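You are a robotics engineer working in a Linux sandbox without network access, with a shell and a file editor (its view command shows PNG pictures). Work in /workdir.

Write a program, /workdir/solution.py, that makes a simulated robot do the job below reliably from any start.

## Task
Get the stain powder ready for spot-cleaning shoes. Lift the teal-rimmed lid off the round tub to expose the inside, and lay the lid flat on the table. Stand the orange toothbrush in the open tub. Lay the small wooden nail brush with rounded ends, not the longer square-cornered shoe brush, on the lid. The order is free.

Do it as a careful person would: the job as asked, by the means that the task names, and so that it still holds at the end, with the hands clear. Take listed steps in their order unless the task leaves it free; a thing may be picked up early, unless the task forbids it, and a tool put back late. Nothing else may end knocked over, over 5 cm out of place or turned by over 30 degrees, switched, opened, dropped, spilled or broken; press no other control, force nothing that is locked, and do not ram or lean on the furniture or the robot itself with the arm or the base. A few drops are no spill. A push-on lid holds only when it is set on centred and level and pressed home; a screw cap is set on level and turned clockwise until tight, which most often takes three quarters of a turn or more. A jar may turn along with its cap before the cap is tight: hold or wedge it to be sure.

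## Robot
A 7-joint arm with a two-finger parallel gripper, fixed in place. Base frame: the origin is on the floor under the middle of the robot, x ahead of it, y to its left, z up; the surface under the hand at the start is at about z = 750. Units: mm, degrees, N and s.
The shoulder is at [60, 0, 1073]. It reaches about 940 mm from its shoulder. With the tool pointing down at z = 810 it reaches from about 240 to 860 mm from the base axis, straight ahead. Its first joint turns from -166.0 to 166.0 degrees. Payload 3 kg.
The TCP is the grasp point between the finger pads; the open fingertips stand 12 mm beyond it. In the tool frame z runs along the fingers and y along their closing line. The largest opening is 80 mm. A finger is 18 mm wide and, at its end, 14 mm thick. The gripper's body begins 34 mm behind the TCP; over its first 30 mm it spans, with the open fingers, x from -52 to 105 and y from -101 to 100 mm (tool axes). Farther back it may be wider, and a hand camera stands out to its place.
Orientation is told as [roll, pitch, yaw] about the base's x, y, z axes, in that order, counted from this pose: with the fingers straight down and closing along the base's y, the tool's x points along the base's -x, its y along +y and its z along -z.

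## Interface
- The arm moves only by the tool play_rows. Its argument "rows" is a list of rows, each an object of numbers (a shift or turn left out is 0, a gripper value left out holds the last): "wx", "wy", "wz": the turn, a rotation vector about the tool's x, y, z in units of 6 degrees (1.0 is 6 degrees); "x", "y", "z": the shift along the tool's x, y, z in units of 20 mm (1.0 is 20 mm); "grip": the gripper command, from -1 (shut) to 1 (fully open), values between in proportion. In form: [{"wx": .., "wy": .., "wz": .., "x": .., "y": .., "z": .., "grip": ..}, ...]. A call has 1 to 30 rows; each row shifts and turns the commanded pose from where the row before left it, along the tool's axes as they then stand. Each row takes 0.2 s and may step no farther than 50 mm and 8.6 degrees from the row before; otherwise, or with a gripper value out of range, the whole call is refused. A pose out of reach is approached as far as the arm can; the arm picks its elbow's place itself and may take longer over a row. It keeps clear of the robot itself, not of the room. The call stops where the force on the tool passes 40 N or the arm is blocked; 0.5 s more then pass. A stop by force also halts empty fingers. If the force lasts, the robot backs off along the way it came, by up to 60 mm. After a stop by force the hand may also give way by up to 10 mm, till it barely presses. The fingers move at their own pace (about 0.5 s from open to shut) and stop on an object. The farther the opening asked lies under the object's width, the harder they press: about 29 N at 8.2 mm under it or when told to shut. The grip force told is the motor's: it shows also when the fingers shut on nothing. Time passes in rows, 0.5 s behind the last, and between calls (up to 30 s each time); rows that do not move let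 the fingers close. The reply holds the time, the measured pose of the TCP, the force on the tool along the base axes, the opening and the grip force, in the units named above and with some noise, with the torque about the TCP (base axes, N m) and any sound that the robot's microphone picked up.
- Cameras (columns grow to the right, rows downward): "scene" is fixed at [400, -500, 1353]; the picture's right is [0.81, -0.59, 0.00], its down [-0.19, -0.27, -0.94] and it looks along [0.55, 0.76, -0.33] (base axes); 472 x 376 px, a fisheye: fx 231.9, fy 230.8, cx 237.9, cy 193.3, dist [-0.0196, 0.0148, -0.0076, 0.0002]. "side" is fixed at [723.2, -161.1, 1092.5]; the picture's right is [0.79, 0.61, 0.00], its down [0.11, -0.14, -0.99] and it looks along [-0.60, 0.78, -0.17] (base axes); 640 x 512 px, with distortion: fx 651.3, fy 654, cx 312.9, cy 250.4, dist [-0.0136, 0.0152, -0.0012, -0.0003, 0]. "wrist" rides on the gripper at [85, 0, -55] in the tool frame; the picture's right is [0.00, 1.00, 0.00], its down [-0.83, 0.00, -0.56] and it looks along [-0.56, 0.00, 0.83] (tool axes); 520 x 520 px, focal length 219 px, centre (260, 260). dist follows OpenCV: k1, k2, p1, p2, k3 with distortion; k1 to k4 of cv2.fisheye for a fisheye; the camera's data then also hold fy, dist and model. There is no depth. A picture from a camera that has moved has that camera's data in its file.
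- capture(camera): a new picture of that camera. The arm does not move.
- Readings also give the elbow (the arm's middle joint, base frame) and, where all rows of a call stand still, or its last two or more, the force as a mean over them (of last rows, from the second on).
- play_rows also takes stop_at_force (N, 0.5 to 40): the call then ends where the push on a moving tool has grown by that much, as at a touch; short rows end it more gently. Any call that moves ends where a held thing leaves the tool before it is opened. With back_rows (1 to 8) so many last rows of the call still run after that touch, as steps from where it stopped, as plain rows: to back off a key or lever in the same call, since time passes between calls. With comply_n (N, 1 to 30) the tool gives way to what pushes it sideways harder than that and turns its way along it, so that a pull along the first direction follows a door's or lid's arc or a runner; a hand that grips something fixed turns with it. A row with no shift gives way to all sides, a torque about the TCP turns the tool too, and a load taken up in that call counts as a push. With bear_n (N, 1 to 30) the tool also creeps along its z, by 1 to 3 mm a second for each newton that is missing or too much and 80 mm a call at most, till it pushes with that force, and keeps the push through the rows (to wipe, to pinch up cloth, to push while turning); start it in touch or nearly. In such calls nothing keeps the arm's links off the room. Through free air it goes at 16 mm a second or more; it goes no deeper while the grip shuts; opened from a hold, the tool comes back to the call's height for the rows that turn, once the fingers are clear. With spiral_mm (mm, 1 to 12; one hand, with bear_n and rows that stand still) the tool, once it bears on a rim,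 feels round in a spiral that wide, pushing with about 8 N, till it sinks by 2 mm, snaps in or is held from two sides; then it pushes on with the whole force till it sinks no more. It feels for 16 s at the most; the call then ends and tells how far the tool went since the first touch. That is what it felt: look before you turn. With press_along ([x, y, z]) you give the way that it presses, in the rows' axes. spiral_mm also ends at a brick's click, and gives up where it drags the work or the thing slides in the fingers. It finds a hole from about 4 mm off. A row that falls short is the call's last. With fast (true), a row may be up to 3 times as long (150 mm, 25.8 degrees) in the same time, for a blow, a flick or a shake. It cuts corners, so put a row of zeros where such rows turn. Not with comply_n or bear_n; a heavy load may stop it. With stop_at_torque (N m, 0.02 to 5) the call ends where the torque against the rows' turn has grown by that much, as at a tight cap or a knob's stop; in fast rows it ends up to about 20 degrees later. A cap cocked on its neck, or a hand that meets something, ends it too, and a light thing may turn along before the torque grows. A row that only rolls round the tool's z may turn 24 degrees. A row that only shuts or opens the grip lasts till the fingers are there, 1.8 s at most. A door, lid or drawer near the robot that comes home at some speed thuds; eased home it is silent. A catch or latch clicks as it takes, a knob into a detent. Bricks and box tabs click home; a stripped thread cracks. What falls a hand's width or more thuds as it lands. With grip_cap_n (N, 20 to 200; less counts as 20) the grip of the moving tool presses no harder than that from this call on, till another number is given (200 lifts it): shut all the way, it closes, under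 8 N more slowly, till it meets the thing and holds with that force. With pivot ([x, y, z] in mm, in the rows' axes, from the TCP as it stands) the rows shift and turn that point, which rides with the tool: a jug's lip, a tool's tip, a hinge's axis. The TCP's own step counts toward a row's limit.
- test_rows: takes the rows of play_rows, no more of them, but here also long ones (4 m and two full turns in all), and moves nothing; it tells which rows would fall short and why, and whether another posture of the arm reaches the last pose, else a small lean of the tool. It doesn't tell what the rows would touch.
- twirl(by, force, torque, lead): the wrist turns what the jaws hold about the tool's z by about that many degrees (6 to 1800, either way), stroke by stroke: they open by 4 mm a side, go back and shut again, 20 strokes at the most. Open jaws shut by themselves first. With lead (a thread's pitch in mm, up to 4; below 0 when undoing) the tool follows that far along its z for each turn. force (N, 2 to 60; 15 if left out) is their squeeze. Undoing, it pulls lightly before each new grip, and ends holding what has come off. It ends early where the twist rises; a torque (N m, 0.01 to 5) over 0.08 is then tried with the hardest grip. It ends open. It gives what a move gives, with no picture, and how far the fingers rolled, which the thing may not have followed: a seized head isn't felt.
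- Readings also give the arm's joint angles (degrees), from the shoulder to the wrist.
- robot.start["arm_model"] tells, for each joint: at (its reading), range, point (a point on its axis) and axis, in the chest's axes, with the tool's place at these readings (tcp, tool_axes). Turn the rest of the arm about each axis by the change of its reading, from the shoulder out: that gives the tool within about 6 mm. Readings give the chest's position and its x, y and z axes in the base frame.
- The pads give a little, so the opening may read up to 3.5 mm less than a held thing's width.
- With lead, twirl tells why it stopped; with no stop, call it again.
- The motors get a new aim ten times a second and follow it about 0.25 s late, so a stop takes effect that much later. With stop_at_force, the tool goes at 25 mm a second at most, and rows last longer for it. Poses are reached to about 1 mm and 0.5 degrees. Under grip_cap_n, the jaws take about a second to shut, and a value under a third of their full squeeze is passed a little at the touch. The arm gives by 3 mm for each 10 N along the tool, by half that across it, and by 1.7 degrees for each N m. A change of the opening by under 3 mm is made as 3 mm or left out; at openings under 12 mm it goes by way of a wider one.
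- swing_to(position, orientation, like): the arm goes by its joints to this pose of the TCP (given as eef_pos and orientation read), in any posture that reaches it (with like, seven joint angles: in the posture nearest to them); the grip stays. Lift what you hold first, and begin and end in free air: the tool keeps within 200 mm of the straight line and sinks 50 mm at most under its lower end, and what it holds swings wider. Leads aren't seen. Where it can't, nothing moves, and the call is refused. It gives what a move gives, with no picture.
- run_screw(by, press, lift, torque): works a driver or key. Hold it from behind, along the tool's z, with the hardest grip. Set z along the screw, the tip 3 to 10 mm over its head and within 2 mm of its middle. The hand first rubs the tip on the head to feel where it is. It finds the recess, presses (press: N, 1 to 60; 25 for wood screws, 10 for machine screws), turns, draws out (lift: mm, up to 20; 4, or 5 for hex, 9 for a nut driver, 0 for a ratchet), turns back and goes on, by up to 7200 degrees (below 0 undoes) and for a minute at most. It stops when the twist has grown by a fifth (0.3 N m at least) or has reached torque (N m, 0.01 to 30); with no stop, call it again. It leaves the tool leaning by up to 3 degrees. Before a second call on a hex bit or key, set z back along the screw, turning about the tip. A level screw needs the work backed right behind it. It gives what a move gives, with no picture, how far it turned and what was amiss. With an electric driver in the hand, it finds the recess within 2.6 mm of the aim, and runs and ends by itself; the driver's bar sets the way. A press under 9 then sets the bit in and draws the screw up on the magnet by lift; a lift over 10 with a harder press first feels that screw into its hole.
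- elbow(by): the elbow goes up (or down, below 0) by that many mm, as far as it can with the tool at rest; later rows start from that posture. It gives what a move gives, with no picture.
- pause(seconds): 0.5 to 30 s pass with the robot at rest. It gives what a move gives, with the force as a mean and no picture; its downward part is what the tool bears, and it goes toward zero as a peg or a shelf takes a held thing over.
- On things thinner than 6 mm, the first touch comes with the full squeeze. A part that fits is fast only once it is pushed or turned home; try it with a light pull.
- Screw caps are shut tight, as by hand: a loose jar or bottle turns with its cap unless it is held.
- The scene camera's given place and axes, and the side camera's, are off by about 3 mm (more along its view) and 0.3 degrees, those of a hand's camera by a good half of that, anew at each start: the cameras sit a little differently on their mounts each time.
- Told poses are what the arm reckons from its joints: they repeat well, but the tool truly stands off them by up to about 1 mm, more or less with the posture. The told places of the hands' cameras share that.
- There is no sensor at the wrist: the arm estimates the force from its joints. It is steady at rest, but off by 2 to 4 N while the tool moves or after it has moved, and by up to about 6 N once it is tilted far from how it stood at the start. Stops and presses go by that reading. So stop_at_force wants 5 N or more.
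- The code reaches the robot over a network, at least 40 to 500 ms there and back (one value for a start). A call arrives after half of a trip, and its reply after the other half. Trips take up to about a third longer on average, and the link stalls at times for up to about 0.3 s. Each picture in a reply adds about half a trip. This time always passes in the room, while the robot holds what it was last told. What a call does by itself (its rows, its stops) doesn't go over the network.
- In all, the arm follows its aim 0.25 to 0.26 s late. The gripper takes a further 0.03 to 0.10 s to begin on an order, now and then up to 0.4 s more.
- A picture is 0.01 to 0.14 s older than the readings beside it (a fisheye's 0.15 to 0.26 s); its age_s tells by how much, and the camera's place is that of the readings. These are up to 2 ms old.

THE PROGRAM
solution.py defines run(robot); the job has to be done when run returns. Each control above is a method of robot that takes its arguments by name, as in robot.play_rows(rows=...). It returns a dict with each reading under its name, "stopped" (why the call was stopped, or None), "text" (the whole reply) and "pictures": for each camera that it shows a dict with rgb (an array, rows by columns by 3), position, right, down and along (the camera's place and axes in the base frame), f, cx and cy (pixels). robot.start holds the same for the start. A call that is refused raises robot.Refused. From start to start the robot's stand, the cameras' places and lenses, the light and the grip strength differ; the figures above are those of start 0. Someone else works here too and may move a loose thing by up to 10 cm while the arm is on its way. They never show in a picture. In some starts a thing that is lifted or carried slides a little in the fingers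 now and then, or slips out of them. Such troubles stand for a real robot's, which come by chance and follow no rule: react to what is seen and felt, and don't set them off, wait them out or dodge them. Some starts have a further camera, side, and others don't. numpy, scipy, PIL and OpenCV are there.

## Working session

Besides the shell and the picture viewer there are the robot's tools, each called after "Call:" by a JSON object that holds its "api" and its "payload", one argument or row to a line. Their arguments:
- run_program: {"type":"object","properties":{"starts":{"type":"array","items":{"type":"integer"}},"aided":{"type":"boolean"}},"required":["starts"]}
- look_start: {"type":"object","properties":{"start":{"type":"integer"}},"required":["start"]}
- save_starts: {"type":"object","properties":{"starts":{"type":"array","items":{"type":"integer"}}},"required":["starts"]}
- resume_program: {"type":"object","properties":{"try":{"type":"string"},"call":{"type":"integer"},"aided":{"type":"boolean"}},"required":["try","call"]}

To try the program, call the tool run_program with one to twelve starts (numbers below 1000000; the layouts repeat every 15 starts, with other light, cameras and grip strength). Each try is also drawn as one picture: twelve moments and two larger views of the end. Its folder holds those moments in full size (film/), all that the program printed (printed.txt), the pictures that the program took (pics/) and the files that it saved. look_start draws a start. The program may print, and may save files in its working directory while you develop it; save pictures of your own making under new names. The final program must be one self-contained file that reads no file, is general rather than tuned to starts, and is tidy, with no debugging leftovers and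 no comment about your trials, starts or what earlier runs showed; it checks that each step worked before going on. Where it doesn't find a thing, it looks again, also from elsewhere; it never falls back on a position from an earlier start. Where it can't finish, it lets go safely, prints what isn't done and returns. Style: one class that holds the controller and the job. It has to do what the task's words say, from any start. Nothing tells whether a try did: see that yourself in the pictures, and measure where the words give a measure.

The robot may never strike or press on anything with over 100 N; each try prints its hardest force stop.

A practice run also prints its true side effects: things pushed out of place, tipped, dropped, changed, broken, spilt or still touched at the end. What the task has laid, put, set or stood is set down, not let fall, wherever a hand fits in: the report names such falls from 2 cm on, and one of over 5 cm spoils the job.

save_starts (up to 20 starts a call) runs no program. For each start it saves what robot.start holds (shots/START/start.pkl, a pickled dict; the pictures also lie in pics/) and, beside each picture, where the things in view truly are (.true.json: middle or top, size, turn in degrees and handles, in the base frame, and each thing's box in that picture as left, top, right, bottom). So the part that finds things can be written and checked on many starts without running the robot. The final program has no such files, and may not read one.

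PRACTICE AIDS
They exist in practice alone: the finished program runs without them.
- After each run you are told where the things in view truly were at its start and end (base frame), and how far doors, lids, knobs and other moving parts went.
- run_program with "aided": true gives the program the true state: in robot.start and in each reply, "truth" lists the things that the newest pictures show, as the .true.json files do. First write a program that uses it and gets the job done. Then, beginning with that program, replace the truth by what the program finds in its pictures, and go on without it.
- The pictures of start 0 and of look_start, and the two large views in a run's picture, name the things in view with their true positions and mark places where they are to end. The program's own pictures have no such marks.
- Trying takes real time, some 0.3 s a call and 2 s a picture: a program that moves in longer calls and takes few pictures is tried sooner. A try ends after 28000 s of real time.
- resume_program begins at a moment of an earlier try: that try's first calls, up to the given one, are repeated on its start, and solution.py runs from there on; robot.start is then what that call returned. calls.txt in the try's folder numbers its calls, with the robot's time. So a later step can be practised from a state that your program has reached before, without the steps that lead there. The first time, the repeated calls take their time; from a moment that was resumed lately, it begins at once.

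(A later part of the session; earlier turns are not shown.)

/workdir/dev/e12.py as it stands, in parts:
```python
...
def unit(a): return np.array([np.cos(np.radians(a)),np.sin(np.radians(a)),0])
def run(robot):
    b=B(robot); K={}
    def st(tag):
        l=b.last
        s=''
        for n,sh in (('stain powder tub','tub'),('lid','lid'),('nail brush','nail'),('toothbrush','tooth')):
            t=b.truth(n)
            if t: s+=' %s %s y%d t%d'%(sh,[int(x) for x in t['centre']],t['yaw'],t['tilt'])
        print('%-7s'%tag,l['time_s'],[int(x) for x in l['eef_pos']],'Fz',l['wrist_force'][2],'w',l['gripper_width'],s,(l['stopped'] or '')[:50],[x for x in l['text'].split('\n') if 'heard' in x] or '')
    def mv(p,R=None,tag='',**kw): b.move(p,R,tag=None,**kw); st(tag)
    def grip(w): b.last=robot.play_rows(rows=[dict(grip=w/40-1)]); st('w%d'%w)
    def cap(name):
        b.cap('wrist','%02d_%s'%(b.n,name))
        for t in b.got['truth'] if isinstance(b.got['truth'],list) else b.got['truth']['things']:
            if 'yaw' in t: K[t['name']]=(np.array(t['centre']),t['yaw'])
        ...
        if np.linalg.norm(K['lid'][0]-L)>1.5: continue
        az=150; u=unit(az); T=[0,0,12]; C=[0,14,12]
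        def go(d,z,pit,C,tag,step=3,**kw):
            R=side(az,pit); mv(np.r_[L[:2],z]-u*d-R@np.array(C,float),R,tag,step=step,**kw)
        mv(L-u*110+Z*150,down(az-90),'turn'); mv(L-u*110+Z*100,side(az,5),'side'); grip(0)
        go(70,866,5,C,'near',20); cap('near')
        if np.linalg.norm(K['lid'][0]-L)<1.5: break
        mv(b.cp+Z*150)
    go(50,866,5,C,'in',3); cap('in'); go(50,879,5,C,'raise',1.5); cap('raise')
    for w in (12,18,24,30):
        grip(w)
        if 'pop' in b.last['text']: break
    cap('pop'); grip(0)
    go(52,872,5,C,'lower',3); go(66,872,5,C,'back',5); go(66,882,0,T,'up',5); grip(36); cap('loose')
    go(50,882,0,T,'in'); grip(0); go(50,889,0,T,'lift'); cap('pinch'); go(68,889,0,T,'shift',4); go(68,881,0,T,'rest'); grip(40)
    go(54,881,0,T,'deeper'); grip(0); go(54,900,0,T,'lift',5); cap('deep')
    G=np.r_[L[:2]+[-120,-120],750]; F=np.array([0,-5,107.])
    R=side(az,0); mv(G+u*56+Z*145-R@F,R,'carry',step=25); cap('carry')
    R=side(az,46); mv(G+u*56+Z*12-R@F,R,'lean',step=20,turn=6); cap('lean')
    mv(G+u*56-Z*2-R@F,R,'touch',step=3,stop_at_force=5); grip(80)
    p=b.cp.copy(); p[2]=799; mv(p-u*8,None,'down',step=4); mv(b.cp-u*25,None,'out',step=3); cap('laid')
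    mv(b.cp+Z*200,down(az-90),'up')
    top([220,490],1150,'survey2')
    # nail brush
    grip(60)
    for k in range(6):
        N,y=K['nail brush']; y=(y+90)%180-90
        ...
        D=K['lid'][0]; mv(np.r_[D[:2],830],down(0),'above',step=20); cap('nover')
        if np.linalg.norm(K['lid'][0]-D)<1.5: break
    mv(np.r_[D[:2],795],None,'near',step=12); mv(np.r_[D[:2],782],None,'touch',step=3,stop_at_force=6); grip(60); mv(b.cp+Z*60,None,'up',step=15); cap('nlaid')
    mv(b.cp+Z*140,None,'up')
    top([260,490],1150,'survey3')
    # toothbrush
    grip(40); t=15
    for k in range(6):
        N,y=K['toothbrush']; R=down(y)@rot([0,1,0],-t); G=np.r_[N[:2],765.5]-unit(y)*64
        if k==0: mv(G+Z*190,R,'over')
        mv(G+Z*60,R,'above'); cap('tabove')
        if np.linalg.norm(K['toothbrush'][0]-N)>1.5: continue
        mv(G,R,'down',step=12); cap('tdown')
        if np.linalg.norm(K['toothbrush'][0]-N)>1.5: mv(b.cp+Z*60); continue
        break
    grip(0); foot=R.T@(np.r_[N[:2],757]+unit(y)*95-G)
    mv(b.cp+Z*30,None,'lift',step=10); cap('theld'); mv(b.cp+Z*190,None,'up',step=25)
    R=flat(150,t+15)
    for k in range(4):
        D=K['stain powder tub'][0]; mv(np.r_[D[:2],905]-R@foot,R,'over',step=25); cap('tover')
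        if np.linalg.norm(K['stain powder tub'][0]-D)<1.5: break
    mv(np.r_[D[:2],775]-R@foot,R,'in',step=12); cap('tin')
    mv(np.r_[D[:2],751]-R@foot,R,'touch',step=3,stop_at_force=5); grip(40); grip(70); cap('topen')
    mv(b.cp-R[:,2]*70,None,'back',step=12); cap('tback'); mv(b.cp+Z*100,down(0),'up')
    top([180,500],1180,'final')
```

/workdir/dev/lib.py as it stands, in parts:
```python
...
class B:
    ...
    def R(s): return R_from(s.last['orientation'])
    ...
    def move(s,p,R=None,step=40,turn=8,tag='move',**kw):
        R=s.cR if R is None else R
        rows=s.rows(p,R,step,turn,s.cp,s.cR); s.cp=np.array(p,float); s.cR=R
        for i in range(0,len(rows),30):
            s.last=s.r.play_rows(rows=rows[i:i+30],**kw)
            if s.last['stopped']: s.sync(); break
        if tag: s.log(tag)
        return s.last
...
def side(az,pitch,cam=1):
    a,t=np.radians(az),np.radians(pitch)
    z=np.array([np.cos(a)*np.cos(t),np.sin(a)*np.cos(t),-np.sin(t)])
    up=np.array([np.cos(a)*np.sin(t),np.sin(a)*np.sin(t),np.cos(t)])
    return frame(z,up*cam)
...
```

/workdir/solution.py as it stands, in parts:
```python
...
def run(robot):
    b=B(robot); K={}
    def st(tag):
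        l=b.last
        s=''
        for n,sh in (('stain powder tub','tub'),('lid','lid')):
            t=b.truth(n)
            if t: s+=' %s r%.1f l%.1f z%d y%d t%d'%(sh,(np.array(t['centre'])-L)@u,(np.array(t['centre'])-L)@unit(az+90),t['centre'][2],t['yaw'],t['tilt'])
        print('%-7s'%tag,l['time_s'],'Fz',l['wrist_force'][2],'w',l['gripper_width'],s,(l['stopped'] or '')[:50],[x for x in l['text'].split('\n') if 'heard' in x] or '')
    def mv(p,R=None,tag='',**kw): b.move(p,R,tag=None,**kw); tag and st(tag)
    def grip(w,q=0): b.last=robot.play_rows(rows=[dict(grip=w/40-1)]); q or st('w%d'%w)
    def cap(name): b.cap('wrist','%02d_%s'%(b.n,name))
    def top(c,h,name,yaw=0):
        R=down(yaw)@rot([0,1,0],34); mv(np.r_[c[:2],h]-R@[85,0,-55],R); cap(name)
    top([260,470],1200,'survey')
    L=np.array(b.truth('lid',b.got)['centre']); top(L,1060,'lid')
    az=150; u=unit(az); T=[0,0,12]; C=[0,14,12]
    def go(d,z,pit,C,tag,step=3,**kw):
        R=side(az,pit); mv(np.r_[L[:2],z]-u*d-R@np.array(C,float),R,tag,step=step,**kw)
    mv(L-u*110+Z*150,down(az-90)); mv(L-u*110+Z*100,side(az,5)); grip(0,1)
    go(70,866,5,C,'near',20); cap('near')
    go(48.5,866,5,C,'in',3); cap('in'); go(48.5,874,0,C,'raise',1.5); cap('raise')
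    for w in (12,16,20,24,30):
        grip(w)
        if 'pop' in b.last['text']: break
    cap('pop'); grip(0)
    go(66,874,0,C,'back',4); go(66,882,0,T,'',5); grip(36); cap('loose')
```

Call:
{"api": "run_program", "payload": {
  "starts": [1,2,3,4],
  "aided": true
}}

```text
start 1: the program ran to its end; ended at 29 s after 20 calls; force stops 0; side effects: none; picture: runs/020_start1/film.png
truly, at the start (base frame, mm): stain powder tub middle [180.0, 520.0, 813.0], turned 0.0 degrees; toothbrush middle [380.0, 400.0, 758.0], turned 0.0 degrees; nail brush middle [360.0, 530.0, 767.0], turned 0.0 degrees; lid middle [180.0, 520.0, 874.0], turned 0.0 degrees; front box flap middle [-185.0, 580.0, 954.0], turned to 0.1 degrees (shut -245.0, open 0.0); tan sandal middle [-73.0, 759.0, 971.0], turned 71.0 degrees; right box flap middle [4.0, 794.0, 955.0], turned to 0.1 degrees (shut -255.0, open 0.0); navy deck shoe middle [-113.0, 730.0, 870.0], turned 87.0 degrees
truly, at the end (base frame, mm): stain powder tub middle [177.0, 521.0, 813.0], turned 2.0 degrees; toothbrush middle [380.0, 400.0, 758.0], turned 0.0 degrees; nail brush middle [360.0, 530.0, 767.0], turned 0.0 degrees; lid middle [178.0, 521.0, 875.0], turned 1.0 degrees; scrubber handle middle [471.0, 611.0, 803.0], turned to 14.9 degrees (shut 0.0, open 80.0); white scrubber middle [505.0, 678.0, 778.0], turned 63.0 degrees; charging lead plug middle [19.0, 695.0, 753.0], turned -105.0 degrees; scrubber pad middle [501.0, 671.0, 759.0]; right box flap middle [4.0, 794.0, 955.0], turned to 0.1 degrees (shut -255.0, open 0.0); cream charging lead middle [552.0, 745.0, 850.0]; wooden shoe brush middle [635.0, 615.0, 767.0], turned 58.0 degrees; tan sandal middle [-73.0, 759.0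, 971.0], turned 71.0 degrees; front box flap middle [-185.0, 580.0, 954.0], turned to 0.1 degrees (shut -245.0, open 0.0)
truly, parts that move: front box flap turns from -245 (shut) to 0 (open) degrees: 0.1 at the start, 0.1 to 0.1 on the way, 0.1 at the end; right box flap turns from -255 (shut) to 0 (open) degrees: 0.1 at the start, 0.1 to 0.1 on the way, 0.1 at the end; scrubber handle turns from 0 (shut) to 80 (open) degrees: 14.9 at the start, 14.9 to 14.9 on the way, 14.9 at the end
near    14.5 Fz 1.7 w 0.0  tub r0.0 l0.0 z813 y0 t0 lid r0.0 l0.0 z874 y0 t0  
in      17.5 Fz 1.3 w 0.0  tub r2.2 l0.1 z813 y0 t0 lid r2.2 l0.1 z874 y0 t0  
raise   19.9 Fz -0.8 w 0.0  tub r1.4 l-0.4 z814 y0 t2 lid r2.7 l-0.7 z875 y0 t2  
w12     21.7 Fz -0.2 w 12.0  tub r2.2 l0.1 z813 y2 t0 lid r3.1 l0.6 z879 y2 t6  ['heard: pop']
w0      23.5 Fz -0.3 w 0.0  tub r3.1 l0.6 z813 y2 t0 lid r3.1 l0.6 z876 y2 t1  
back    25.3 Fz 0.6 w 0.0  tub r3.1 l0.6 z813 y2 t0 lid r2.2 l0.1 z875 y1 t0  
w36     28.5 Fz -1.6 w 35.9  tub r3.1 l0.6 z813 y2 t0 lid r2.2 l0.1 z875 y1 t0

start 2: the program ran to its end; ended at 25 s after 21 calls; force stops 0; side effects: none; picture: runs/020_start2/film.png
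truly, at the start (base frame, mm): stain powder tub middle [130.0, 570.0, 813.0], turned 0.0 degrees; toothbrush middle [330.0, 450.0, 758.0], turned 0.0 degrees; nail brush middle [310.0, 580.0, 767.0], turned 0.0 degrees; lid middle [130.0, 570.0, 874.0], turned 0.0 degrees; front box flap middle [-235.0, 630.0, 954.0], turned to 0.1 degrees (shut -245.0, open 0.0)
truly, at the end (base frame, mm): stain powder tub middle [127.0, 571.0, 813.0], turned 3.0 degrees; toothbrush middle [330.0, 450.0, 758.0], turned 0.0 degrees; nail brush middle [310.0, 580.0, 767.0], turned 0.0 degrees; lid middle [128.0, 571.0, 875.0], turned 6.0 degrees; scrubber handle middle [421.0, 661.0, 803.0], turned to 14.9 degrees (shut 0.0, open 80.0); white scrubber middle [455.0, 728.0, 778.0], turned 63.0 degrees; scrubber pad middle [451.0, 721.0, 759.0]; right box flap middle [-46.0, 844.0, 955.0], turned to 0.1 degrees (shut -255.0, open 0.0); cream charging lead middle [502.0, 795.0, 850.0]; wooden shoe brush middle [585.0, 665.0, 767.0], turned 58.0 degrees
truly, parts that move: front box flap turns from -245 (shut) to 0 (open) degrees: 0.1 at the start, 0.1 to 0.1 on the way, 0.1 at the end; scrubber handle turns from 0 (shut) to 80 (open) degrees: 14.9 at the start, 14.9 to 14.9 on the way, 14.9 at the end; right box flap turns from -255 (shut) to 0 (open) degrees: 0.1 at the start, 0.1 to 0.1 on the way, 0.1 at the end
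near    12.8 Fz 2.1 w 0.0  tub r0.0 l0.0 z813 y0 t0 lid r0.0 l0.0 z874 y0 t0  
in      15.2 Fz 2.3 w 0.0  tub r2.2 l0.1 z813 y0 t0 lid r2.2 l0.1 z874 y0 t0  
raise   17.1 Fz -2.9 w 0.0  tub r1.7 l1.0 z814 y0 t1 lid r3.1 l0.6 z875 y0 t2  
w12     18.3 Fz -2.4 w 11.5  tub r-1.4 l0.4 z816 y0 t6 lid r4.5 l0.3 z878 y0 t6  
w16     19.4 Fz 0.1 w 15.5  tub r3.1 l0.6 z813 y3 t0 lid r2.6 l1.5 z880 y2 t7  ['heard: pop']
w0      20.6 Fz 0.0 w 0.0  tub r3.1 l0.6 z813 y3 t0 lid r3.1 l0.6 z876 y7 t1  
back    22.2 Fz 0.9 w 0.0  tub r3.1 l0.6 z813 y3 t0 lid r2.2 l0.1 z875 y6 t0  
w36     24.9 Fz 0.4 w 36.0  tub r3.1 l0.6 z813 y3 t0 lid r2.2 l0.1 z875 y6 t0

start 3: the program ran to its end; ended at 28 s after 20 calls; force stops 0; side effects: none; picture: runs/020_start3/film.png
truly, at the start (base frame, mm): stain powder tub middle [180.0, 570.0, 813.0], turned 0.0 degrees; toothbrush middle [380.0, 450.0, 758.0], turned 0.0 degrees; nail brush middle [360.0, 580.0, 767.0], turned 0.0 degrees; lid middle [180.0, 570.0, 874.0], turned 0.0 degrees
truly, at the end (base frame, mm): stain powder tub middle [176.0, 571.0, 813.0], turned 2.0 degrees; toothbrush middle [380.0, 450.0, 758.0], turned 0.0 degrees; nail brush middle [360.0, 580.0, 767.0], turned 0.0 degrees; lid middle [177.0, 571.0, 875.0], turned 1.0 degrees; scrubber handle middle [471.0, 661.0, 803.0], turned to 14.9 degrees (shut 0.0, open 80.0); white scrubber middle [505.0, 728.0, 778.0], turned 63.0 degrees; scrubber pad middle [501.0, 721.0, 759.0]; right box flap middle [4.0, 844.0, 955.0], turned to 0.1 degrees (shut -255.0, open 0.0); cream charging lead middle [552.0, 795.0, 850.0]; wooden shoe brush middle [635.0, 665.0, 767.0], turned 58.0 degrees; front box flap middle [-185.0, 630.0, 954.0],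 turned to 0.1 degrees (shut -245.0, open 0.0)
truly, parts that move: scrubber handle turns from 0 (shut) to 80 (open) degrees: 14.9 at the start, 14.9 to 14.9 on the way, 14.9 at the end; right box flap turns from -255 (shut) to 0 (open) degrees: 0.1 at the start, 0.1 to 0.1 on the way, 0.1 at the end; front box flap turns from -245 (shut) to 0 (open) degrees: 0.1 at the start, 0.1 to 0.1 on the way, 0.1 at the end
near    13.9 Fz -2.6 w 0.0  tub r0.0 l0.0 z813 y0 t0 lid r0.0 l0.0 z874 y0 t0  
in      16.8 Fz -2.4 w 0.0  tub r2.2 l0.1 z813 y1 t0 lid r2.2 l0.1 z874 y1 t0  
raise   19.1 Fz -6.2 w 0.0  tub r1.7 l1.0 z814 y0 t2 lid r4.5 l0.3 z876 y0 t2  
w12     20.8 Fz -2.2 w 12.2  tub r3.1 l0.6 z813 y2 t0 lid r3.1 l0.6 z880 y1 t7  ['heard: pop']
w0      22.6 Fz -2.7 w 0.0  tub r4.0 l1.1 z813 y2 t0 lid r4.0 l1.1 z877 y1 t2  
back    24.4 Fz -2.6 w 0.0  tub r4.0 l1.1 z813 y2 t0 lid r3.1 l0.6 z875 y1 t0  
w36     27.5 Fz -2.9 w 36.1  tub r4.0 l1.1 z813 y2 t0 lid r3.1 l0.6 z875 y1 t0

start 4: the program ran to its end; ended at 24 s after 20 calls; force stops 0; side effects: none; picture: runs/020_start4/film.png
truly, at the start (base frame, mm): stain powder tub middle [180.0, 520.0, 813.0], turned 0.0 degrees; toothbrush middle [380.0, 400.0, 758.0], turned 0.0 degrees; nail brush middle [360.0, 530.0, 767.0], turned 0.0 degrees; lid middle [180.0, 520.0, 874.0], turned 0.0 degrees
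truly, at the end (base frame, mm): stain powder tub middle [177.0, 521.0, 813.0], turned 2.0 degrees; toothbrush middle [380.0, 400.0, 758.0], turned 0.0 degrees; nail brush middle [360.0, 530.0, 767.0], turned 0.0 degrees; lid middle [177.0, 521.0, 875.0], turned 5.0 degrees; scrubber handle middle [471.0, 611.0, 803.0], turned to 14.9 degrees (shut 0.0, open 80.0); white scrubber middle [505.0, 678.0, 778.0], turned 63.0 degrees; charging lead plug middle [19.0, 695.0, 753.0], turned -105.0 degrees; scrubber pad middle [501.0, 671.0, 759.0]; right box flap middle [4.0, 794.0, 955.0], turned to 0.1 degrees (shut -255.0, open 0.0); cream charging lead middle [552.0, 745.0, 850.0]; wooden shoe brush middle [635.0, 615.0, 767.0], turned 58.0 degrees; tan sandal middle [-73.0, 759.0, 971.0], turned 71.0 degrees; front box flap middle [-185.0, 580.0, 954.0], turned to 0.1 degrees (shut -245.0, open 0.0)
truly, parts that move: scrubber handle turns from 0 (shut) to 80 (open) degrees: 14.9 at the start, 14.9 to 14.9 on the way, 14.9 at the end; right box flap turns from -255 (shut) to 0 (open) degrees: 0.1 at the start, 0.1 to 0.1 on the way, 0.1 at the end; front box flap turns from -245 (shut) to 0 (open) degrees: 0.1 at the start, 0.1 to 0.1 on the way, 0.1 at the end
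near    12.4 Fz 4.0 w 0.0  tub r0.0 l0.0 z813 y0 t0 lid r0.0 l0.0 z874 y0 t0  
in      14.9 Fz 2.5 w 0.0  tub r3.1 l0.6 z813 y1 t0 lid r3.1 l0.6 z874 y1 t0  
raise   16.8 Fz 0.6 w 0.0  tub r3.1 l0.6 z814 y1 t1 lid r4.5 l0.3 z875 y1 t1  
w12     18.1 Fz 3.5 w 12.0  tub r3.1 l0.6 z813 y2 t0 lid r3.1 l0.6 z879 y2 t6  ['heard: pop']
w0      19.4 Fz 3.6 w 0.0  tub r3.1 l0.6 z813 y2 t0 lid r3.1 l0.6 z876 y5 t1  
back    21.1 Fz 5.0 w 0.0  tub r3.1 l0.6 z813 y2 t0 lid r3.1 l0.6 z875 y5 t0  
w36     23.8 Fz 1.7 w 35.9  tub r3.1 l0.6 z813 y2 t0 lid r3.1 l0.6 z875 y5 t0
```

```bash
cd /workdir; python3 - <<'E'
s=open('dev/e12.py').read()
s=s.replace("go(50,866,5,C,'in',3); cap('in'); go(50,879,5,C,'raise',1.5); cap('raise')","go(48.5,866,5,C,'in',3); cap('in'); go(48.5,874,0,C,'raise',1.5)")
s=s.replace("(12,18,24,30)","(12,16,20,24)")
s=s.replace("go(52,872,5,C,'lower',3); go(66,872,5,C,'back',5); go(66,882,0,T,'up',5)","go(64,874,0,C,'back',4); go(64,881,0,T,'up',5)")
s=s.replace("go(50,882,0,T,'in'); grip(0); go(50,889,0,T,'lift'); cap('pinch'); go(68,889,0,T,'shift',4); go(68,881,0,T,'rest'); grip(40)","go(47.5,881,0,T,'in'); grip(0); go(47.5,889,0,T,'lift'); cap('pinch'); go(64.5,889,0,T,'shift',4); go(64.5,881,0,T,'rest'); grip(40)")
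s=s.replace("go(54,881,0,T,'deeper'); grip(0); go(54,900,0,T,'lift',5); cap('deep')","go(50.5,881,0,T,'deeper'); grip(0); go(50.5,895,0,T,'lift',5); cap('deep'); go(70,895,0,T,'back',10); mv(b.cp+unit(az+90)*150,None,'aside',step=25); cap('aside')")
s=s.replace("R=side(az,0); mv(G+u*56+Z*145-R@F,R,'carry',step=25); cap('carry')\n","pass\n")
s=s.replace("t=15\n","t=0\n").replace("np.r_[N[:2],765.5]-unit(y)*64","np.r_[N[:2],768]-unit(y)*67")
s=s.replace("    grip(0); foot=R.T@(np.r_[N[:2],757]+unit(y)*95-G)","    mv(G-Z*8,R,'table',step=2,stop_at_force=5); mv(b.cp+Z*0.5,R,'ease'); grip(0); foot=R.T@(np.r_[N[:2],756]+unit(y)*95-b.p)")
s=s.replace("mv(np.r_[D[:2],905]-R@foot","mv(np.r_[D[:2],905]+unit(150)*4-R@foot").replace("mv(np.r_[D[:2],775]-R@foot","mv(np.r_[D[:2],775]+unit(150)*4-R@foot").replace("mv(np.r_[D[:2],751]-R@foot","mv(np.r_[D[:2],751]+unit(150)*4-R@foot")
s=s.replace("    def st(tag):\n        l=b.last","    out=open('log.txt','w')\n    def print(*a): out.write(' '.join(map(str,a))+'\\n'); out.flush()\n    def st(tag):\n        l=b.last")
s=s.replace("    def mv(p,R=None,tag='',**kw): b.move(p,R,tag=None,**kw); st(tag)","    def mv(p,R=None,tag='',**kw):\n        b.move(p,R,tag=None,**kw); st(tag)\n        s=b.last['stopped'] or ''\n        if s and 'changed by' not in s: print(b.last['text']); cap('stop'); raise StopIteration")
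s=s.replace("def run(robot):","def run(robot):\n    try: job(robot)\n    except StopIteration: print('stopped')\ndef job(robot):")
open('dev/e14.py','w').write(s)
E
cat dev/lib.py dev/e14.py > solution.py
```

```text
(no output)
```

Call:
{"api": "run_program", "payload": {
  "starts": [1,2,3,4,5,6],
  "aided": true
}}

```text
start 1: the program ran to its end; ended at 135 s after 89 calls; force stops 0; side effects: none; picture: runs/021_start1/film.png
truly, at the start (base frame, mm): stain powder tub middle [180.0, 520.0, 813.0], turned 0.0 degrees; toothbrush middle [380.0, 400.0, 758.0], turned 0.0 degrees; nail brush middle [360.0, 530.0, 767.0], turned 0.0 degrees; lid middle [180.0, 520.0, 874.0], turned 0.0 degrees; front box flap middle [-185.0, 580.0, 954.0], turned to 0.1 degrees (shut -245.0, open 0.0); tan sandal middle [-73.0, 759.0, 971.0], turned 71.0 degrees; right box flap middle [4.0, 794.0, 955.0], turned to 0.1 degrees (shut -255.0, open 0.0); navy deck shoe middle [-113.0, 730.0, 870.0], turned 87.0 degrees
truly, at the end (base frame, mm): stain powder tub middle [176.0, 521.0, 813.0], turned 2.0 degrees; toothbrush middle [163.0, 528.0, 838.0], turned -32.0 degrees; nail brush middle [53.0, 403.0, 776.0], turned 0.0 degrees; lid middle [54.0, 403.0, 755.0], turned 3.0 degrees; right box flap middle [4.0, 794.0, 955.0], turned to 0.1 degrees (shut -255.0, open 0.0); scrubber handle middle [471.0, 611.0, 803.0], turned to 14.9 degrees (shut 0.0, open 80.0); shoe rack middle [381.0, 846.0, 1148.0], turned 0.0 degrees; black trainer middle [303.0, 874.0, 1282.0], turned 0.0 degrees; tan sandal middle [-73.0, 759.0, 971.0], turned 71.0 degrees; front box flap middle [-185.0, 580.0, 954.0], turned to 0.1 degrees (shut -245.0, open 0.0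); charging lead plug middle [19.0, 695.0, 753.0], turned -105.0 degrees
truly, parts that move: front box flap turns from -245 (shut) to 0 (open) degrees: 0.1 at the start, 0.1 to 0.1 on the way, 0.1 at the end; right box flap turns from -255 (shut) to 0 (open) degrees: 0.1 at the start, 0.1 to 0.1 on the way, 0.1 at the end; scrubber handle turns from 0 (shut) to 80 (open) degrees: 14.9 at the start, 14.9 to 14.9 on the way, 14.9 at the end

start 2: the program ran to its end; ended at 93 s after 75 calls; force stops 0; side effects: none; picture: runs/021_start2/film.png
truly, at the start (base frame, mm): stain powder tub middle [130.0, 570.0, 813.0], turned 0.0 degrees; toothbrush middle [330.0, 450.0, 758.0], turned 0.0 degrees; nail brush middle [310.0, 580.0, 767.0], turned 0.0 degrees; lid middle [130.0, 570.0, 874.0], turned 0.0 degrees; front box flap middle [-235.0, 630.0, 954.0], turned to 0.1 degrees (shut -245.0, open 0.0)
truly, at the end (base frame, mm): stain powder tub middle [127.0, 571.0, 813.0], turned 4.0 degrees; toothbrush middle [328.0, 452.0, 758.0], turned -1.0 degrees; nail brush middle [3.0, 455.0, 776.0], turned 0.0 degrees; lid middle [4.0, 452.0, 755.0], turned 3.0 degrees; scrubber handle middle [421.0, 661.0, 803.0], turned to 14.9 degrees (shut 0.0, open 80.0); white scrubber middle [455.0, 728.0, 778.0], turned 63.0 degrees; scrubber pad middle [451.0, 721.0, 759.0]; wooden shoe brush middle [585.0, 665.0, 767.0], turned 58.0 degrees; cream charging lead middle [502.0, 795.0, 850.0]
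truly, parts that move: front box flap turns from -245 (shut) to 0 (open) degrees: 0.1 at the start, 0.1 to 0.1 on the way, 0.1 at the end; scrubber handle turns from 0 (shut) to 80 (open) degrees: 14.9 at the start, 14.9 to 14.9 on the way, 14.9 at the end; right box flap turns from -255 (shut) to 0 (open) degrees: 0.1 at the start, 0.1 to 0.1 on the way, 0.1 at the end
stopped

start 3: the program ran to its end; ended at 108 s after 77 calls; force stops 0; side effects: none; picture: runs/021_start3/film.png
truly, at the start (base frame, mm): stain powder tub middle [180.0, 570.0, 813.0], turned 0.0 degrees; toothbrush middle [380.0, 450.0, 758.0], turned 0.0 degrees; nail brush middle [360.0, 580.0, 767.0], turned 0.0 degrees; lid middle [180.0, 570.0, 874.0], turned 0.0 degrees
truly, at the end (base frame, mm): stain powder tub middle [175.0, 571.0, 813.0], turned 4.0 degrees; toothbrush middle [386.0, 451.0, 758.0], turned -3.0 degrees; nail brush middle [53.0, 452.0, 776.0], turned 0.0 degrees; lid middle [53.0, 453.0, 755.0], turned 4.0 degrees; scrubber handle middle [471.0, 661.0, 803.0], turned to 14.9 degrees (shut 0.0, open 80.0); white scrubber middle [505.0, 728.0, 778.0], turned 63.0 degrees; scrubber pad middle [501.0, 721.0, 759.0]; cream charging lead middle [552.0, 795.0, 850.0]; wooden shoe brush middle [635.0, 665.0, 767.0], turned 58.0 degrees
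truly, parts that move: scrubber handle turns from 0 (shut) to 80 (open) degrees: 14.9 at the start, 14.9 to 14.9 on the way, 14.9 at the end; right box flap turns from -255 (shut) to 0 (open) degrees: 0.1 at the start, 0.1 to 0.1 on the way, 0.1 at the end; front box flap turns from -245 (shut) to 0 (open) degrees: 0.1 at the start, 0.1 to 0.1 on the way, 0.1 at the end
stopped

start 4: the program ran to its end; ended at 114 s after 89 calls; force stops 0; side effects: none; picture: runs/021_start4/film.png
truly, at the start (base frame, mm): stain powder tub middle [180.0, 520.0, 813.0], turned 0.0 degrees; toothbrush middle [380.0, 400.0, 758.0], turned 0.0 degrees; nail brush middle [360.0, 530.0, 767.0], turned 0.0 degrees; lid middle [180.0, 520.0, 874.0], turned 0.0 degrees
truly, at the end (base frame, mm): stain powder tub middle [176.0, 522.0, 813.0], turned 3.0 degrees; toothbrush middle [163.0, 528.0, 838.0], turned -28.0 degrees; nail brush middle [55.0, 405.0, 776.0], turned 0.0 degrees; lid middle [55.0, 404.0, 755.0], turned 3.0 degrees; right box flap middle [4.0, 794.0, 955.0], turned to 0.1 degrees (shut -255.0, open 0.0); scrubber handle middle [471.0, 611.0, 803.0], turned to 14.9 degrees (shut 0.0, open 80.0); shoe rack middle [381.0, 846.0, 1148.0], turned 0.0 degrees; black trainer middle [303.0, 874.0, 1282.0], turned 0.0 degrees; tan sandal middle [-73.0, 759.0, 971.0], turned 71.0 degrees; front box flap middle [-185.0, 580.0, 954.0], turned to 0.1 degrees (shut -245.0, open 0.0); charging lead plug middle [19.0, 695.0, 753.0], turned -105.0 degrees
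truly, parts that move: scrubber handle turns from 0 (shut) to 80 (open) degrees: 14.9 at the start, 14.9 to 14.9 on the way, 14.9 at the end; right box flap turns from -255 (shut) to 0 (open) degrees: 0.1 at the start, 0.1 to 0.1 on the way, 0.1 at the end; front box flap turns from -245 (shut) to 0 (open) degrees: 0.1 at the start, 0.1 to 0.1 on the way, 0.1 at the end

start 5: the program ran to its end; ended at 122 s after 92 calls; force stops 0; side effects: sandal was pushed out of place; black was pushed out of place; picture: runs/021_start5/film.png
truly, at the start (base frame, mm): stain powder tub middle [130.0, 570.0, 813.0], turned 0.0 degrees; toothbrush middle [330.0, 450.0, 758.0], turned 0.0 degrees; nail brush middle [310.0, 580.0, 767.0], turned 0.0 degrees; lid middle [130.0, 570.0, 874.0], turned 0.0 degrees; front box flap middle [-235.0, 630.0, 954.0], turned to 0.1 degrees (shut -245.0, open 0.0)
truly, at the end (base frame, mm): stain powder tub middle [130.0, 570.0, 813.0], turned 0.0 degrees; toothbrush middle [330.0, 450.0, 758.0], turned 0.0 degrees; nail brush middle [310.0, 580.0, 767.0], turned 0.0 degrees; lid middle [130.0, 570.0, 874.0], turned 0.0 degrees; front box flap middle [-197.0, 665.0, 951.0], turned to 8.0 degrees (shut -245.0, open 0.0); tan sandal middle [-94.0, 809.0, 949.0], turned 90.0 degrees; navy deck shoe middle [-138.0, 809.0, 867.0], turned 93.0 degrees; navy deck shoe middle [-319.0, 784.0, 879.0], turned -78.0 degrees; red trainer middle [-219.0, 873.0, 941.0], turned 83.0 degrees; cardboard box middle [-217.0, 858.0, 894.0], turned 6.0 degrees; right box flap middle [-31.0, 885.0, 955.0], turned to 1.9 degrees (shut -255.0, open 0.0); black trainer middle [-288.0, 899.0, 1007.0], turned 89.0 degrees
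truly, parts that move: front box flap turns from -245 (shut) to 0 (open) degrees: 0.1 at the start, 0.1 to 8 on the way, 8 at the end; right box flap turns from -255 (shut) to 0 (open) degrees: 0.1 at the start, 0.1 to 1.9 on the way, 1.9 at the end; scrubber handle turns from 0 (shut) to 80 (open) degrees: 14.9 at the start, 14.9 to 14.9 on the way, 14.9 at the end

start 6: the program ran to its end; ended at 116 s after 93 calls; force stops 0; side effects: none; picture: runs/021_start6/film.png
truly, at the start (base frame, mm): stain powder tub middle [180.0, 570.0, 813.0], turned 0.0 degrees; toothbrush middle [380.0, 450.0, 758.0], turned 0.0 degrees; nail brush middle [360.0, 580.0, 767.0], turned 0.0 degrees; lid middle [180.0, 570.0, 874.0], turned 0.0 degrees
truly, at the end (base frame, mm): stain powder tub middle [177.0, 571.0, 813.0], turned 4.0 degrees; toothbrush middle [163.0, 577.0, 838.0], turned -31.0 degrees; nail brush middle [55.0, 454.0, 776.0], turned 0.0 degrees; lid middle [55.0, 454.0, 755.0], turned 4.0 degrees; scrubber handle middle [471.0, 661.0, 803.0], turned to 14.9 degrees (shut 0.0, open 80.0); right box flap middle [4.0, 844.0, 955.0], turned to 0.1 degrees (shut -255.0, open 0.0); shoe rack middle [381.0, 896.0, 1148.0], turned 0.0 degrees; front box flap middle [-185.0, 630.0, 954.0], turned to 0.1 degrees (shut -245.0, open 0.0)
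truly, parts that move: scrubber handle turns from 0 (shut) to 80 (open) degrees: 14.9 at the start, 14.9 to 14.9 on the way, 14.9 at the end; right box flap turns from -255 (shut) to 0 (open) degrees: 0.1 at the start, 0.1 to 0.1 on the way, 0.1 at the end; front box flap turns from -245 (shut) to 0 (open) degrees: 0.1 at the start, 0.1 to 0.1 on the way, 0.1 at the end
```

```bash
cd /workdir; head -12 runs/021_start5/log.txt | cut -c1-200; echo; tail -32 runs/021_start2/log.txt | cut -c1-220; echo; grep -n "over\|above\|down\|table\|ease\|w0\|lift" runs/021_start3/log.txt | tail -8 | cut -c1-220; echo; tail -16 runs/021_start1/log.txt | cut -c1-200; python3 -c "
import pickle
s=pickle.load(open('shots/5/start.pkl','rb')); print(s['joint angles'],s['elbow'])"
```

```text
survey  2.1 [-102, 384, 1184] Fz 1.8 w 80.2  tub [130, 570, 813] y0 t0 lid [130, 570, 874] y0 t0 nail [310, 580, 767] y0 t0 tooth [330, 450, 758] y0 t0  
lid     4.5 [-147, 484, 998] Fz 0.6 w 80.2  tub [130, 570, 813] y0 t0 lid [130, 570, 874] y0 t0 nail [310, 580, 767] y0 t0 tooth [330, 450, 758] y0 t0  
turn    7.4 [-126, 429, 1076] Fz 1.6 w 80.2  tub [130, 570, 813] y0 t0 lid [130, 570, 874] y0 t0 nail [310, 580, 767] y0 t0 tooth [330, 450, 758] y0 t0  
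side    9.8 [-111, 429, 1048] Fz 1.8 w 80.2  tub [130, 570, 813] y0 t0 lid [130, 570, 874] y0 t0 nail [310, 580, 767] y0 t0 tooth [330, 450, 758] y0 t0  
w0      11.2 [-111, 429, 1048] Fz 1.8 w 0.0  tub [130, 570, 813] y0 t0 lid [130, 570, 874] y0 t0 nail [310, 580, 767] y0 t0 tooth [330, 450, 758] y0 t0  
near    12.8 [-92, 425, 1029] Fz 2.7 w 0.0  tub [130, 570, 813] y0 t0 lid [130, 570, 874] y0 t0 nail [310, 580, 767] y0 t0 tooth [330, 450, 758] y0 t0  
in      15.5 [-100, 434, 1011] Fz 2.3 w 0.0  tub [130, 570, 813] y0 t0 lid [130, 570, 874] y0 t0 nail [310, 580, 767] y0 t0 tooth [330, 450, 758] y0 t0  
raise   17.6 [-103, 435, 1013] Fz 1.2 w 0.0  tub [130, 570, 813] y0 t0 lid [130, 570, 874] y0 t0 nail [310, 580, 767] y0 t0 tooth [330, 450, 758] y0 t0  
w12     18.8 [-103, 435, 1013] Fz 1.2 w 12.2  tub [130, 570, 813] y0 t0 lid [130, 570, 874] y0 t0 nail [310, 580, 767] y0 t0 tooth [330, 450, 758] y0 t0  
w16     20.2 [-103, 435, 1013] Fz 1.2 w 16.0  tub [130, 570, 813] y0 t0 lid [130, 570, 874] y0 t0 nail [310, 580, 767] y0 t0 tooth [330, 450, 758] y0 t0  
w20     21.2 [-103, 435, 1013] Fz 1.2 w 20.1  tub [130, 570, 813] y0 t0 lid [130, 570, 874] y0 t0 nail [310, 580, 767] y0 t0 tooth [330, 450, 758] y0 t0  
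w24     22.6 [-103, 435, 1013] Fz 1.2 w 23.9  tub [130, 570, 813] y0 t0 lid [130, 570, 874] y0 t0 nail [310, 580, 767] y0 t0 tooth [330, 450, 758] y0 t0  

w0      62.6 [309, 580, 776] Fz -0.6 w 35.3  tub [127, 571, 813] y4 t0 lid [4, 452, 755] y3 t0 nail [310, 581, 767] y0 t0 tooth [330, 450, 758] y0 t0  
lift    63.8 [309, 580, 805] Fz -0.3 w 35.3  tub [127, 571, 813] y4 t0 lid [4, 452, 755] y3 t0 nail [310, 581, 797] y0 t0 tooth [330, 450, 758] y0 t0  
up      66.0 [309, 580, 936] Fz -0.4 w 35.3  tub [127, 571, 813] y4 t0 lid [4, 452, 755] y3 t0 nail [309, 581, 928] y0 t0 tooth [330, 450, 758] y0 t0  
carry   69.6 [2, 453, 934] Fz -0.2 w 35.3  tub [127, 571, 813] y4 t0 lid [4, 452, 755] y3 t0 nail [2, 454, 926] y0 t0 tooth [330, 450, 758] y0 t0  
above   71.5 [2, 453, 829] Fz 0.1 w 35.3  tub [127, 571, 813] y4 t0 lid [4, 452, 755] y3 t0 nail [2, 454, 821] y0 t0 tooth [330, 450, 758] y0 t0  
near    72.9 [3, 453, 794] Fz 0.2 w 35.3  tub [127, 571, 813] y4 t0 lid [4, 452, 755] y3 t0 nail [3, 454, 785] y0 t0 tooth [330, 450, 758] y0 t0  
touch   74.7 [3, 453, 785] Fz 0.1 w 35.3  tub [127, 571, 813] y4 t0 lid [4, 452, 755] y3 t0 nail [3, 454, 776] y0 t0 tooth [330, 450, 758] y0 t0 stopped in row 5: the force on the tool changed by 
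w60     75.7 [3, 453, 785] Fz 0.6 w 60.3  tub [127, 571, 813] y4 t0 lid [4, 452, 755] y3 t0 nail [3, 455, 776] y0 t0 tooth [330, 450, 758] y0 t0  
up      77.2 [3, 452, 845] Fz -1.2 w 60.3  tub [127, 571, 813] y4 t0 lid [4, 452, 755] y3 t0 nail [3, 455, 776] y0 t0 tooth [330, 450, 758] y0 t0  
up      78.8 [3, 452, 984] Fz -0.1 w 60.3  tub [127, 571, 813] y4 t0 lid [4, 452, 755] y3 t0 nail [3, 455, 776] y0 t0 tooth [330, 450, 758] y0 t0  
survey3 81.1 [300, 488, 1056] Fz 0.8 w 60.3  tub [127, 571, 813] y4 t0 lid [4, 452, 755] y3 t0 nail [3, 455, 776] y0 t0 tooth [330, 450, 758] y0 t0  
w40     82.3 [300, 488, 1056] Fz 1.6 w 40.3  tub [127, 571, 813] y4 t0 lid [4, 452, 755] y3 t0 nail [3, 455, 776] y0 t0 tooth [330, 450, 758] y0 t0  
over    84.0 [263, 448, 958] Fz 0.0 w 40.3  tub [127, 571, 813] y4 t0 lid [4, 452, 755] y3 t0 nail [3, 455, 776] y0 t0 tooth [330, 450, 758] y0 t0  
above   85.4 [263, 448, 827] Fz 1.6 w 40.3  tub [127, 571, 813] y4 t0 lid [4, 452, 755] y3 t0 nail [3, 455, 776] y0 t0 tooth [330, 450, 758] y0 t0  
down    87.2 [263, 448, 767] Fz 0.9 w 40.3  tub [127, 571, 813] y4 t0 lid [4, 452, 755] y3 t0 nail [3, 455, 776] y0 t0 tooth [330, 450, 758] y0 t0  
table   89.3 [263, 448, 762] Fz 0.2 w 40.3  tub [127, 571, 813] y4 t0 lid [4, 452, 755] y3 t0 nail [3, 455, 776] y0 t0 tooth [330, 450, 758] y0 t0 stopped in row 4: the force on the tool changed by 
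ease    90.2 [263, 448, 762] Fz 0.2 w 40.3  tub [127, 571, 813] y4 t0 lid [4, 452, 755] y3 t0 nail [3, 455, 776] y0 t0 tooth [330, 450, 758] y0 t0  
w0      91.2 [263, 448, 762] Fz 0.5 w 13.4  tub [127, 571, 813] y4 t0 lid [4, 452, 755] y3 t0 nail [3, 455, 776] y0 t0 tooth [330, 450, 758] y0 t2  
lift    92.7 [263, 448, 792] Fz -1.3 w 0.0  tub [127, 571, 813] y4 t0 lid [4, 452, 755] y3 t0 nail [3, 455, 776] y0 t0 tooth [328, 452, 758] y-1 t0 stopped in row 3: the held thing left the tool; th 
time_s: 92.7
eef_pos: [263.1, 448.2, 792.6]
orientation: [0.3, -0.1, 0.0]
wrist_force: [0.6, 1.1, -1.3]
wrist_torque: [0.02, 0.23, -0.02]
gripper_width: 0.0
finger_force: 31.8
joint angles: [71.3, 22.5, -4.8, 138.0, 5.6, 19.3, 61.5]
elbow: [130.0, 184.1, 1333.1]
joints allow a turn about the tool's z of: [90.0, -320.0]
chest position: [0.1, 0.0, 1072.9]
chest axes: [[1.0, 0.0, 0.0], [0.0, 1.0, 0.0], [0.0, 0.0, 1.0]]
stopped in row 3: the held thing left the tool; the commanded pose is now the measured one

40:above   80.5 [52, 453, 829] Fz 0.6 w 35.3  tub [175, 571, 813] y4 t0 lid [53, 453, 755] y4 t0 nail [53, 453, 821] y0 t0 tooth [380, 450, 758] y0 t0  
48:over    95.0 [312, 449, 958] Fz 0.6 w 39.5  tub [175, 571, 813] y4 t0 lid [53, 453, 755] y4 t0 nail [53, 452, 776] y0 t0 tooth [380, 450, 758] y0 t0  
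49:above   96.5 [313, 449, 828] Fz 0.7 w 39.5  tub [175, 571, 813] y4 t0 lid [53, 453, 755] y4 t0 nail [53, 452, 776] y0 t0 tooth [380, 450, 758] y0 t0  
50:down    98.8 [313, 449, 768] Fz 1.1 w 39.5  tub [175, 571, 813] y4 t0 lid [53, 453, 755] y4 t0 nail [53, 452, 776] y0 t0 tooth [380, 450, 758] y0 t0  
51:table   100.9 [313, 449, 762] Fz 3.6 w 39.1  tub [175, 571, 813] y4 t0 lid [53, 453, 755] y4 t0 nail [53, 452, 776] y0 t0 tooth [380, 450, 758] y0 t0  
52:ease    101.9 [313, 449, 762] Fz 3.5 w 39.1  tub [175, 571, 813] y4 t0 lid [53, 453, 755] y4 t0 nail [53, 452, 776] y0 t0 tooth [380, 450, 758] y0 t0  
53:w0      103.1 [313, 449, 762] Fz 3.6 w 13.7  tub [175, 571, 813] y4 t0 lid [53, 453, 755] y4 t0 nail [53, 452, 776] y0 t0 tooth [380, 450, 758] y0 t0  
54:lift    104.5 [312, 449, 790] Fz 0.1 w 13.7  tub [175, 571, 813] y4 t0 lid [53, 453, 755] y4 t0 nail [53, 452, 776] y0 t0 tooth [380, 449, 787] y0 t0  

over    101.0 [313, 400, 957] Fz 2.2 w 39.5  tub [176, 521, 813] y2 t0 lid [54, 403, 755] y3 t0 nail [53, 403, 776] y0 t0 tooth [380, 400, 758] y0 t0  
above   102.7 [313, 399, 827] Fz 1.5 w 39.5  tub [176, 521, 813] y2 t0 lid [54, 403, 755] y3 t0 nail [53, 403, 776] y0 t0 tooth [380, 400, 758] y0 t0  
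down    105.1 [313, 399, 767] Fz 2.1 w 39.5  tub [176, 521, 813] y2 t0 lid [54, 403, 755] y3 t0 nail [53, 403, 776] y0 t0 tooth [380, 400, 758] y0 t0  
table   107.4 [313, 400, 763] Fz 0.7 w 39.5  tub [176, 521, 813] y2 t0 lid [54, 403, 755] y3 t0 nail [53, 403, 776] y0 t0 tooth [380, 400, 758] y0 t0 stopped in row 4: the force on the tool changed by
ease    108.5 [313, 400, 763] Fz 1.4 w 39.5  tub [176, 521, 813] y2 t0 lid [54, 403, 755] y3 t0 nail [53, 403, 776] y0 t0 tooth [380, 400, 758] y0 t0  
w0      109.8 [313, 400, 763] Fz 1.1 w 13.7  tub [176, 521, 813] y2 t0 lid [54, 403, 755] y3 t0 nail [53, 403, 776] y0 t0 tooth [380, 400, 759] y0 t3  
lift    111.2 [313, 399, 793] Fz 0.8 w 13.7  tub [176, 521, 813] y2 t0 lid [54, 403, 755] y3 t0 nail [53, 403, 776] y0 t0 tooth [380, 399, 789] y0 t3  
up      114.2 [312, 398, 984] Fz -1.2 w 13.7  tub [176, 521, 813] y2 t0 lid [54, 403, 755] y3 t0 nail [53, 403, 776] y0 t0 tooth [380, 399, 980] y0 t3  
over    117.3 [141, 540, 1063] Fz 0.0 w 13.7  tub [176, 521, 813] y2 t0 lid [54, 403, 755] y3 t0 nail [53, 403, 776] y0 t0 tooth [153, 534, 997] y-32 t75  
in      120.9 [141, 539, 933] Fz 1.1 w 13.7  tub [176, 521, 813] y2 t0 lid [54, 403, 755] y3 t0 nail [53, 403, 776] y0 t0 tooth [153, 533, 867] y-31 t75  
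touch   124.0 [141, 540, 914] Fz 1.2 w 13.7  tub [176, 521, 813] y2 t0 lid [54, 403, 755] y3 t0 nail [53, 403, 776] y0 t0 tooth [153, 533, 847] y-32 t75 stopped in row 8: the force on the tool changed
w40     125.5 [141, 540, 914] Fz 0.8 w 39.7  tub [176, 521, 813] y2 t0 lid [54, 403, 755] y3 t0 nail [53, 403, 776] y0 t0 tooth [163, 528, 838] y-32 t58  
w70     126.8 [141, 540, 914] Fz 0.6 w 69.7  tub [176, 521, 813] y2 t0 lid [54, 403, 755] y3 t0 nail [53, 403, 776] y0 t0 tooth [163, 528, 838] y-32 t58  
back    129.4 [200, 505, 932] Fz -0.7 w 69.7  tub [176, 521, 813] y2 t0 lid [54, 403, 755] y3 t0 nail [53, 403, 776] y0 t0 tooth [163, 528, 838] y-32 t58  
up      132.8 [200, 507, 1033] Fz 1.4 w 69.7  tub [176, 521, 813] y2 t0 lid [54, 403, 755] y3 t0 nail [53, 403, 776] y0 t0 tooth [163, 528, 838] y-32 t58  
final   134.6 [219, 500, 1087] Fz 1.1 w 69.7  tub [176, 521, 813] y2 t0 lid [54, 403, 755] y3 t0 nail [53, 403, 776] y0 t0 tooth [163, 528, 838] y-32 t58  
[56.7, -39.4, 47.9, 122.5, 28.3, 86.6, 95.5] [-78.0, -98.0, 1352.1]
```

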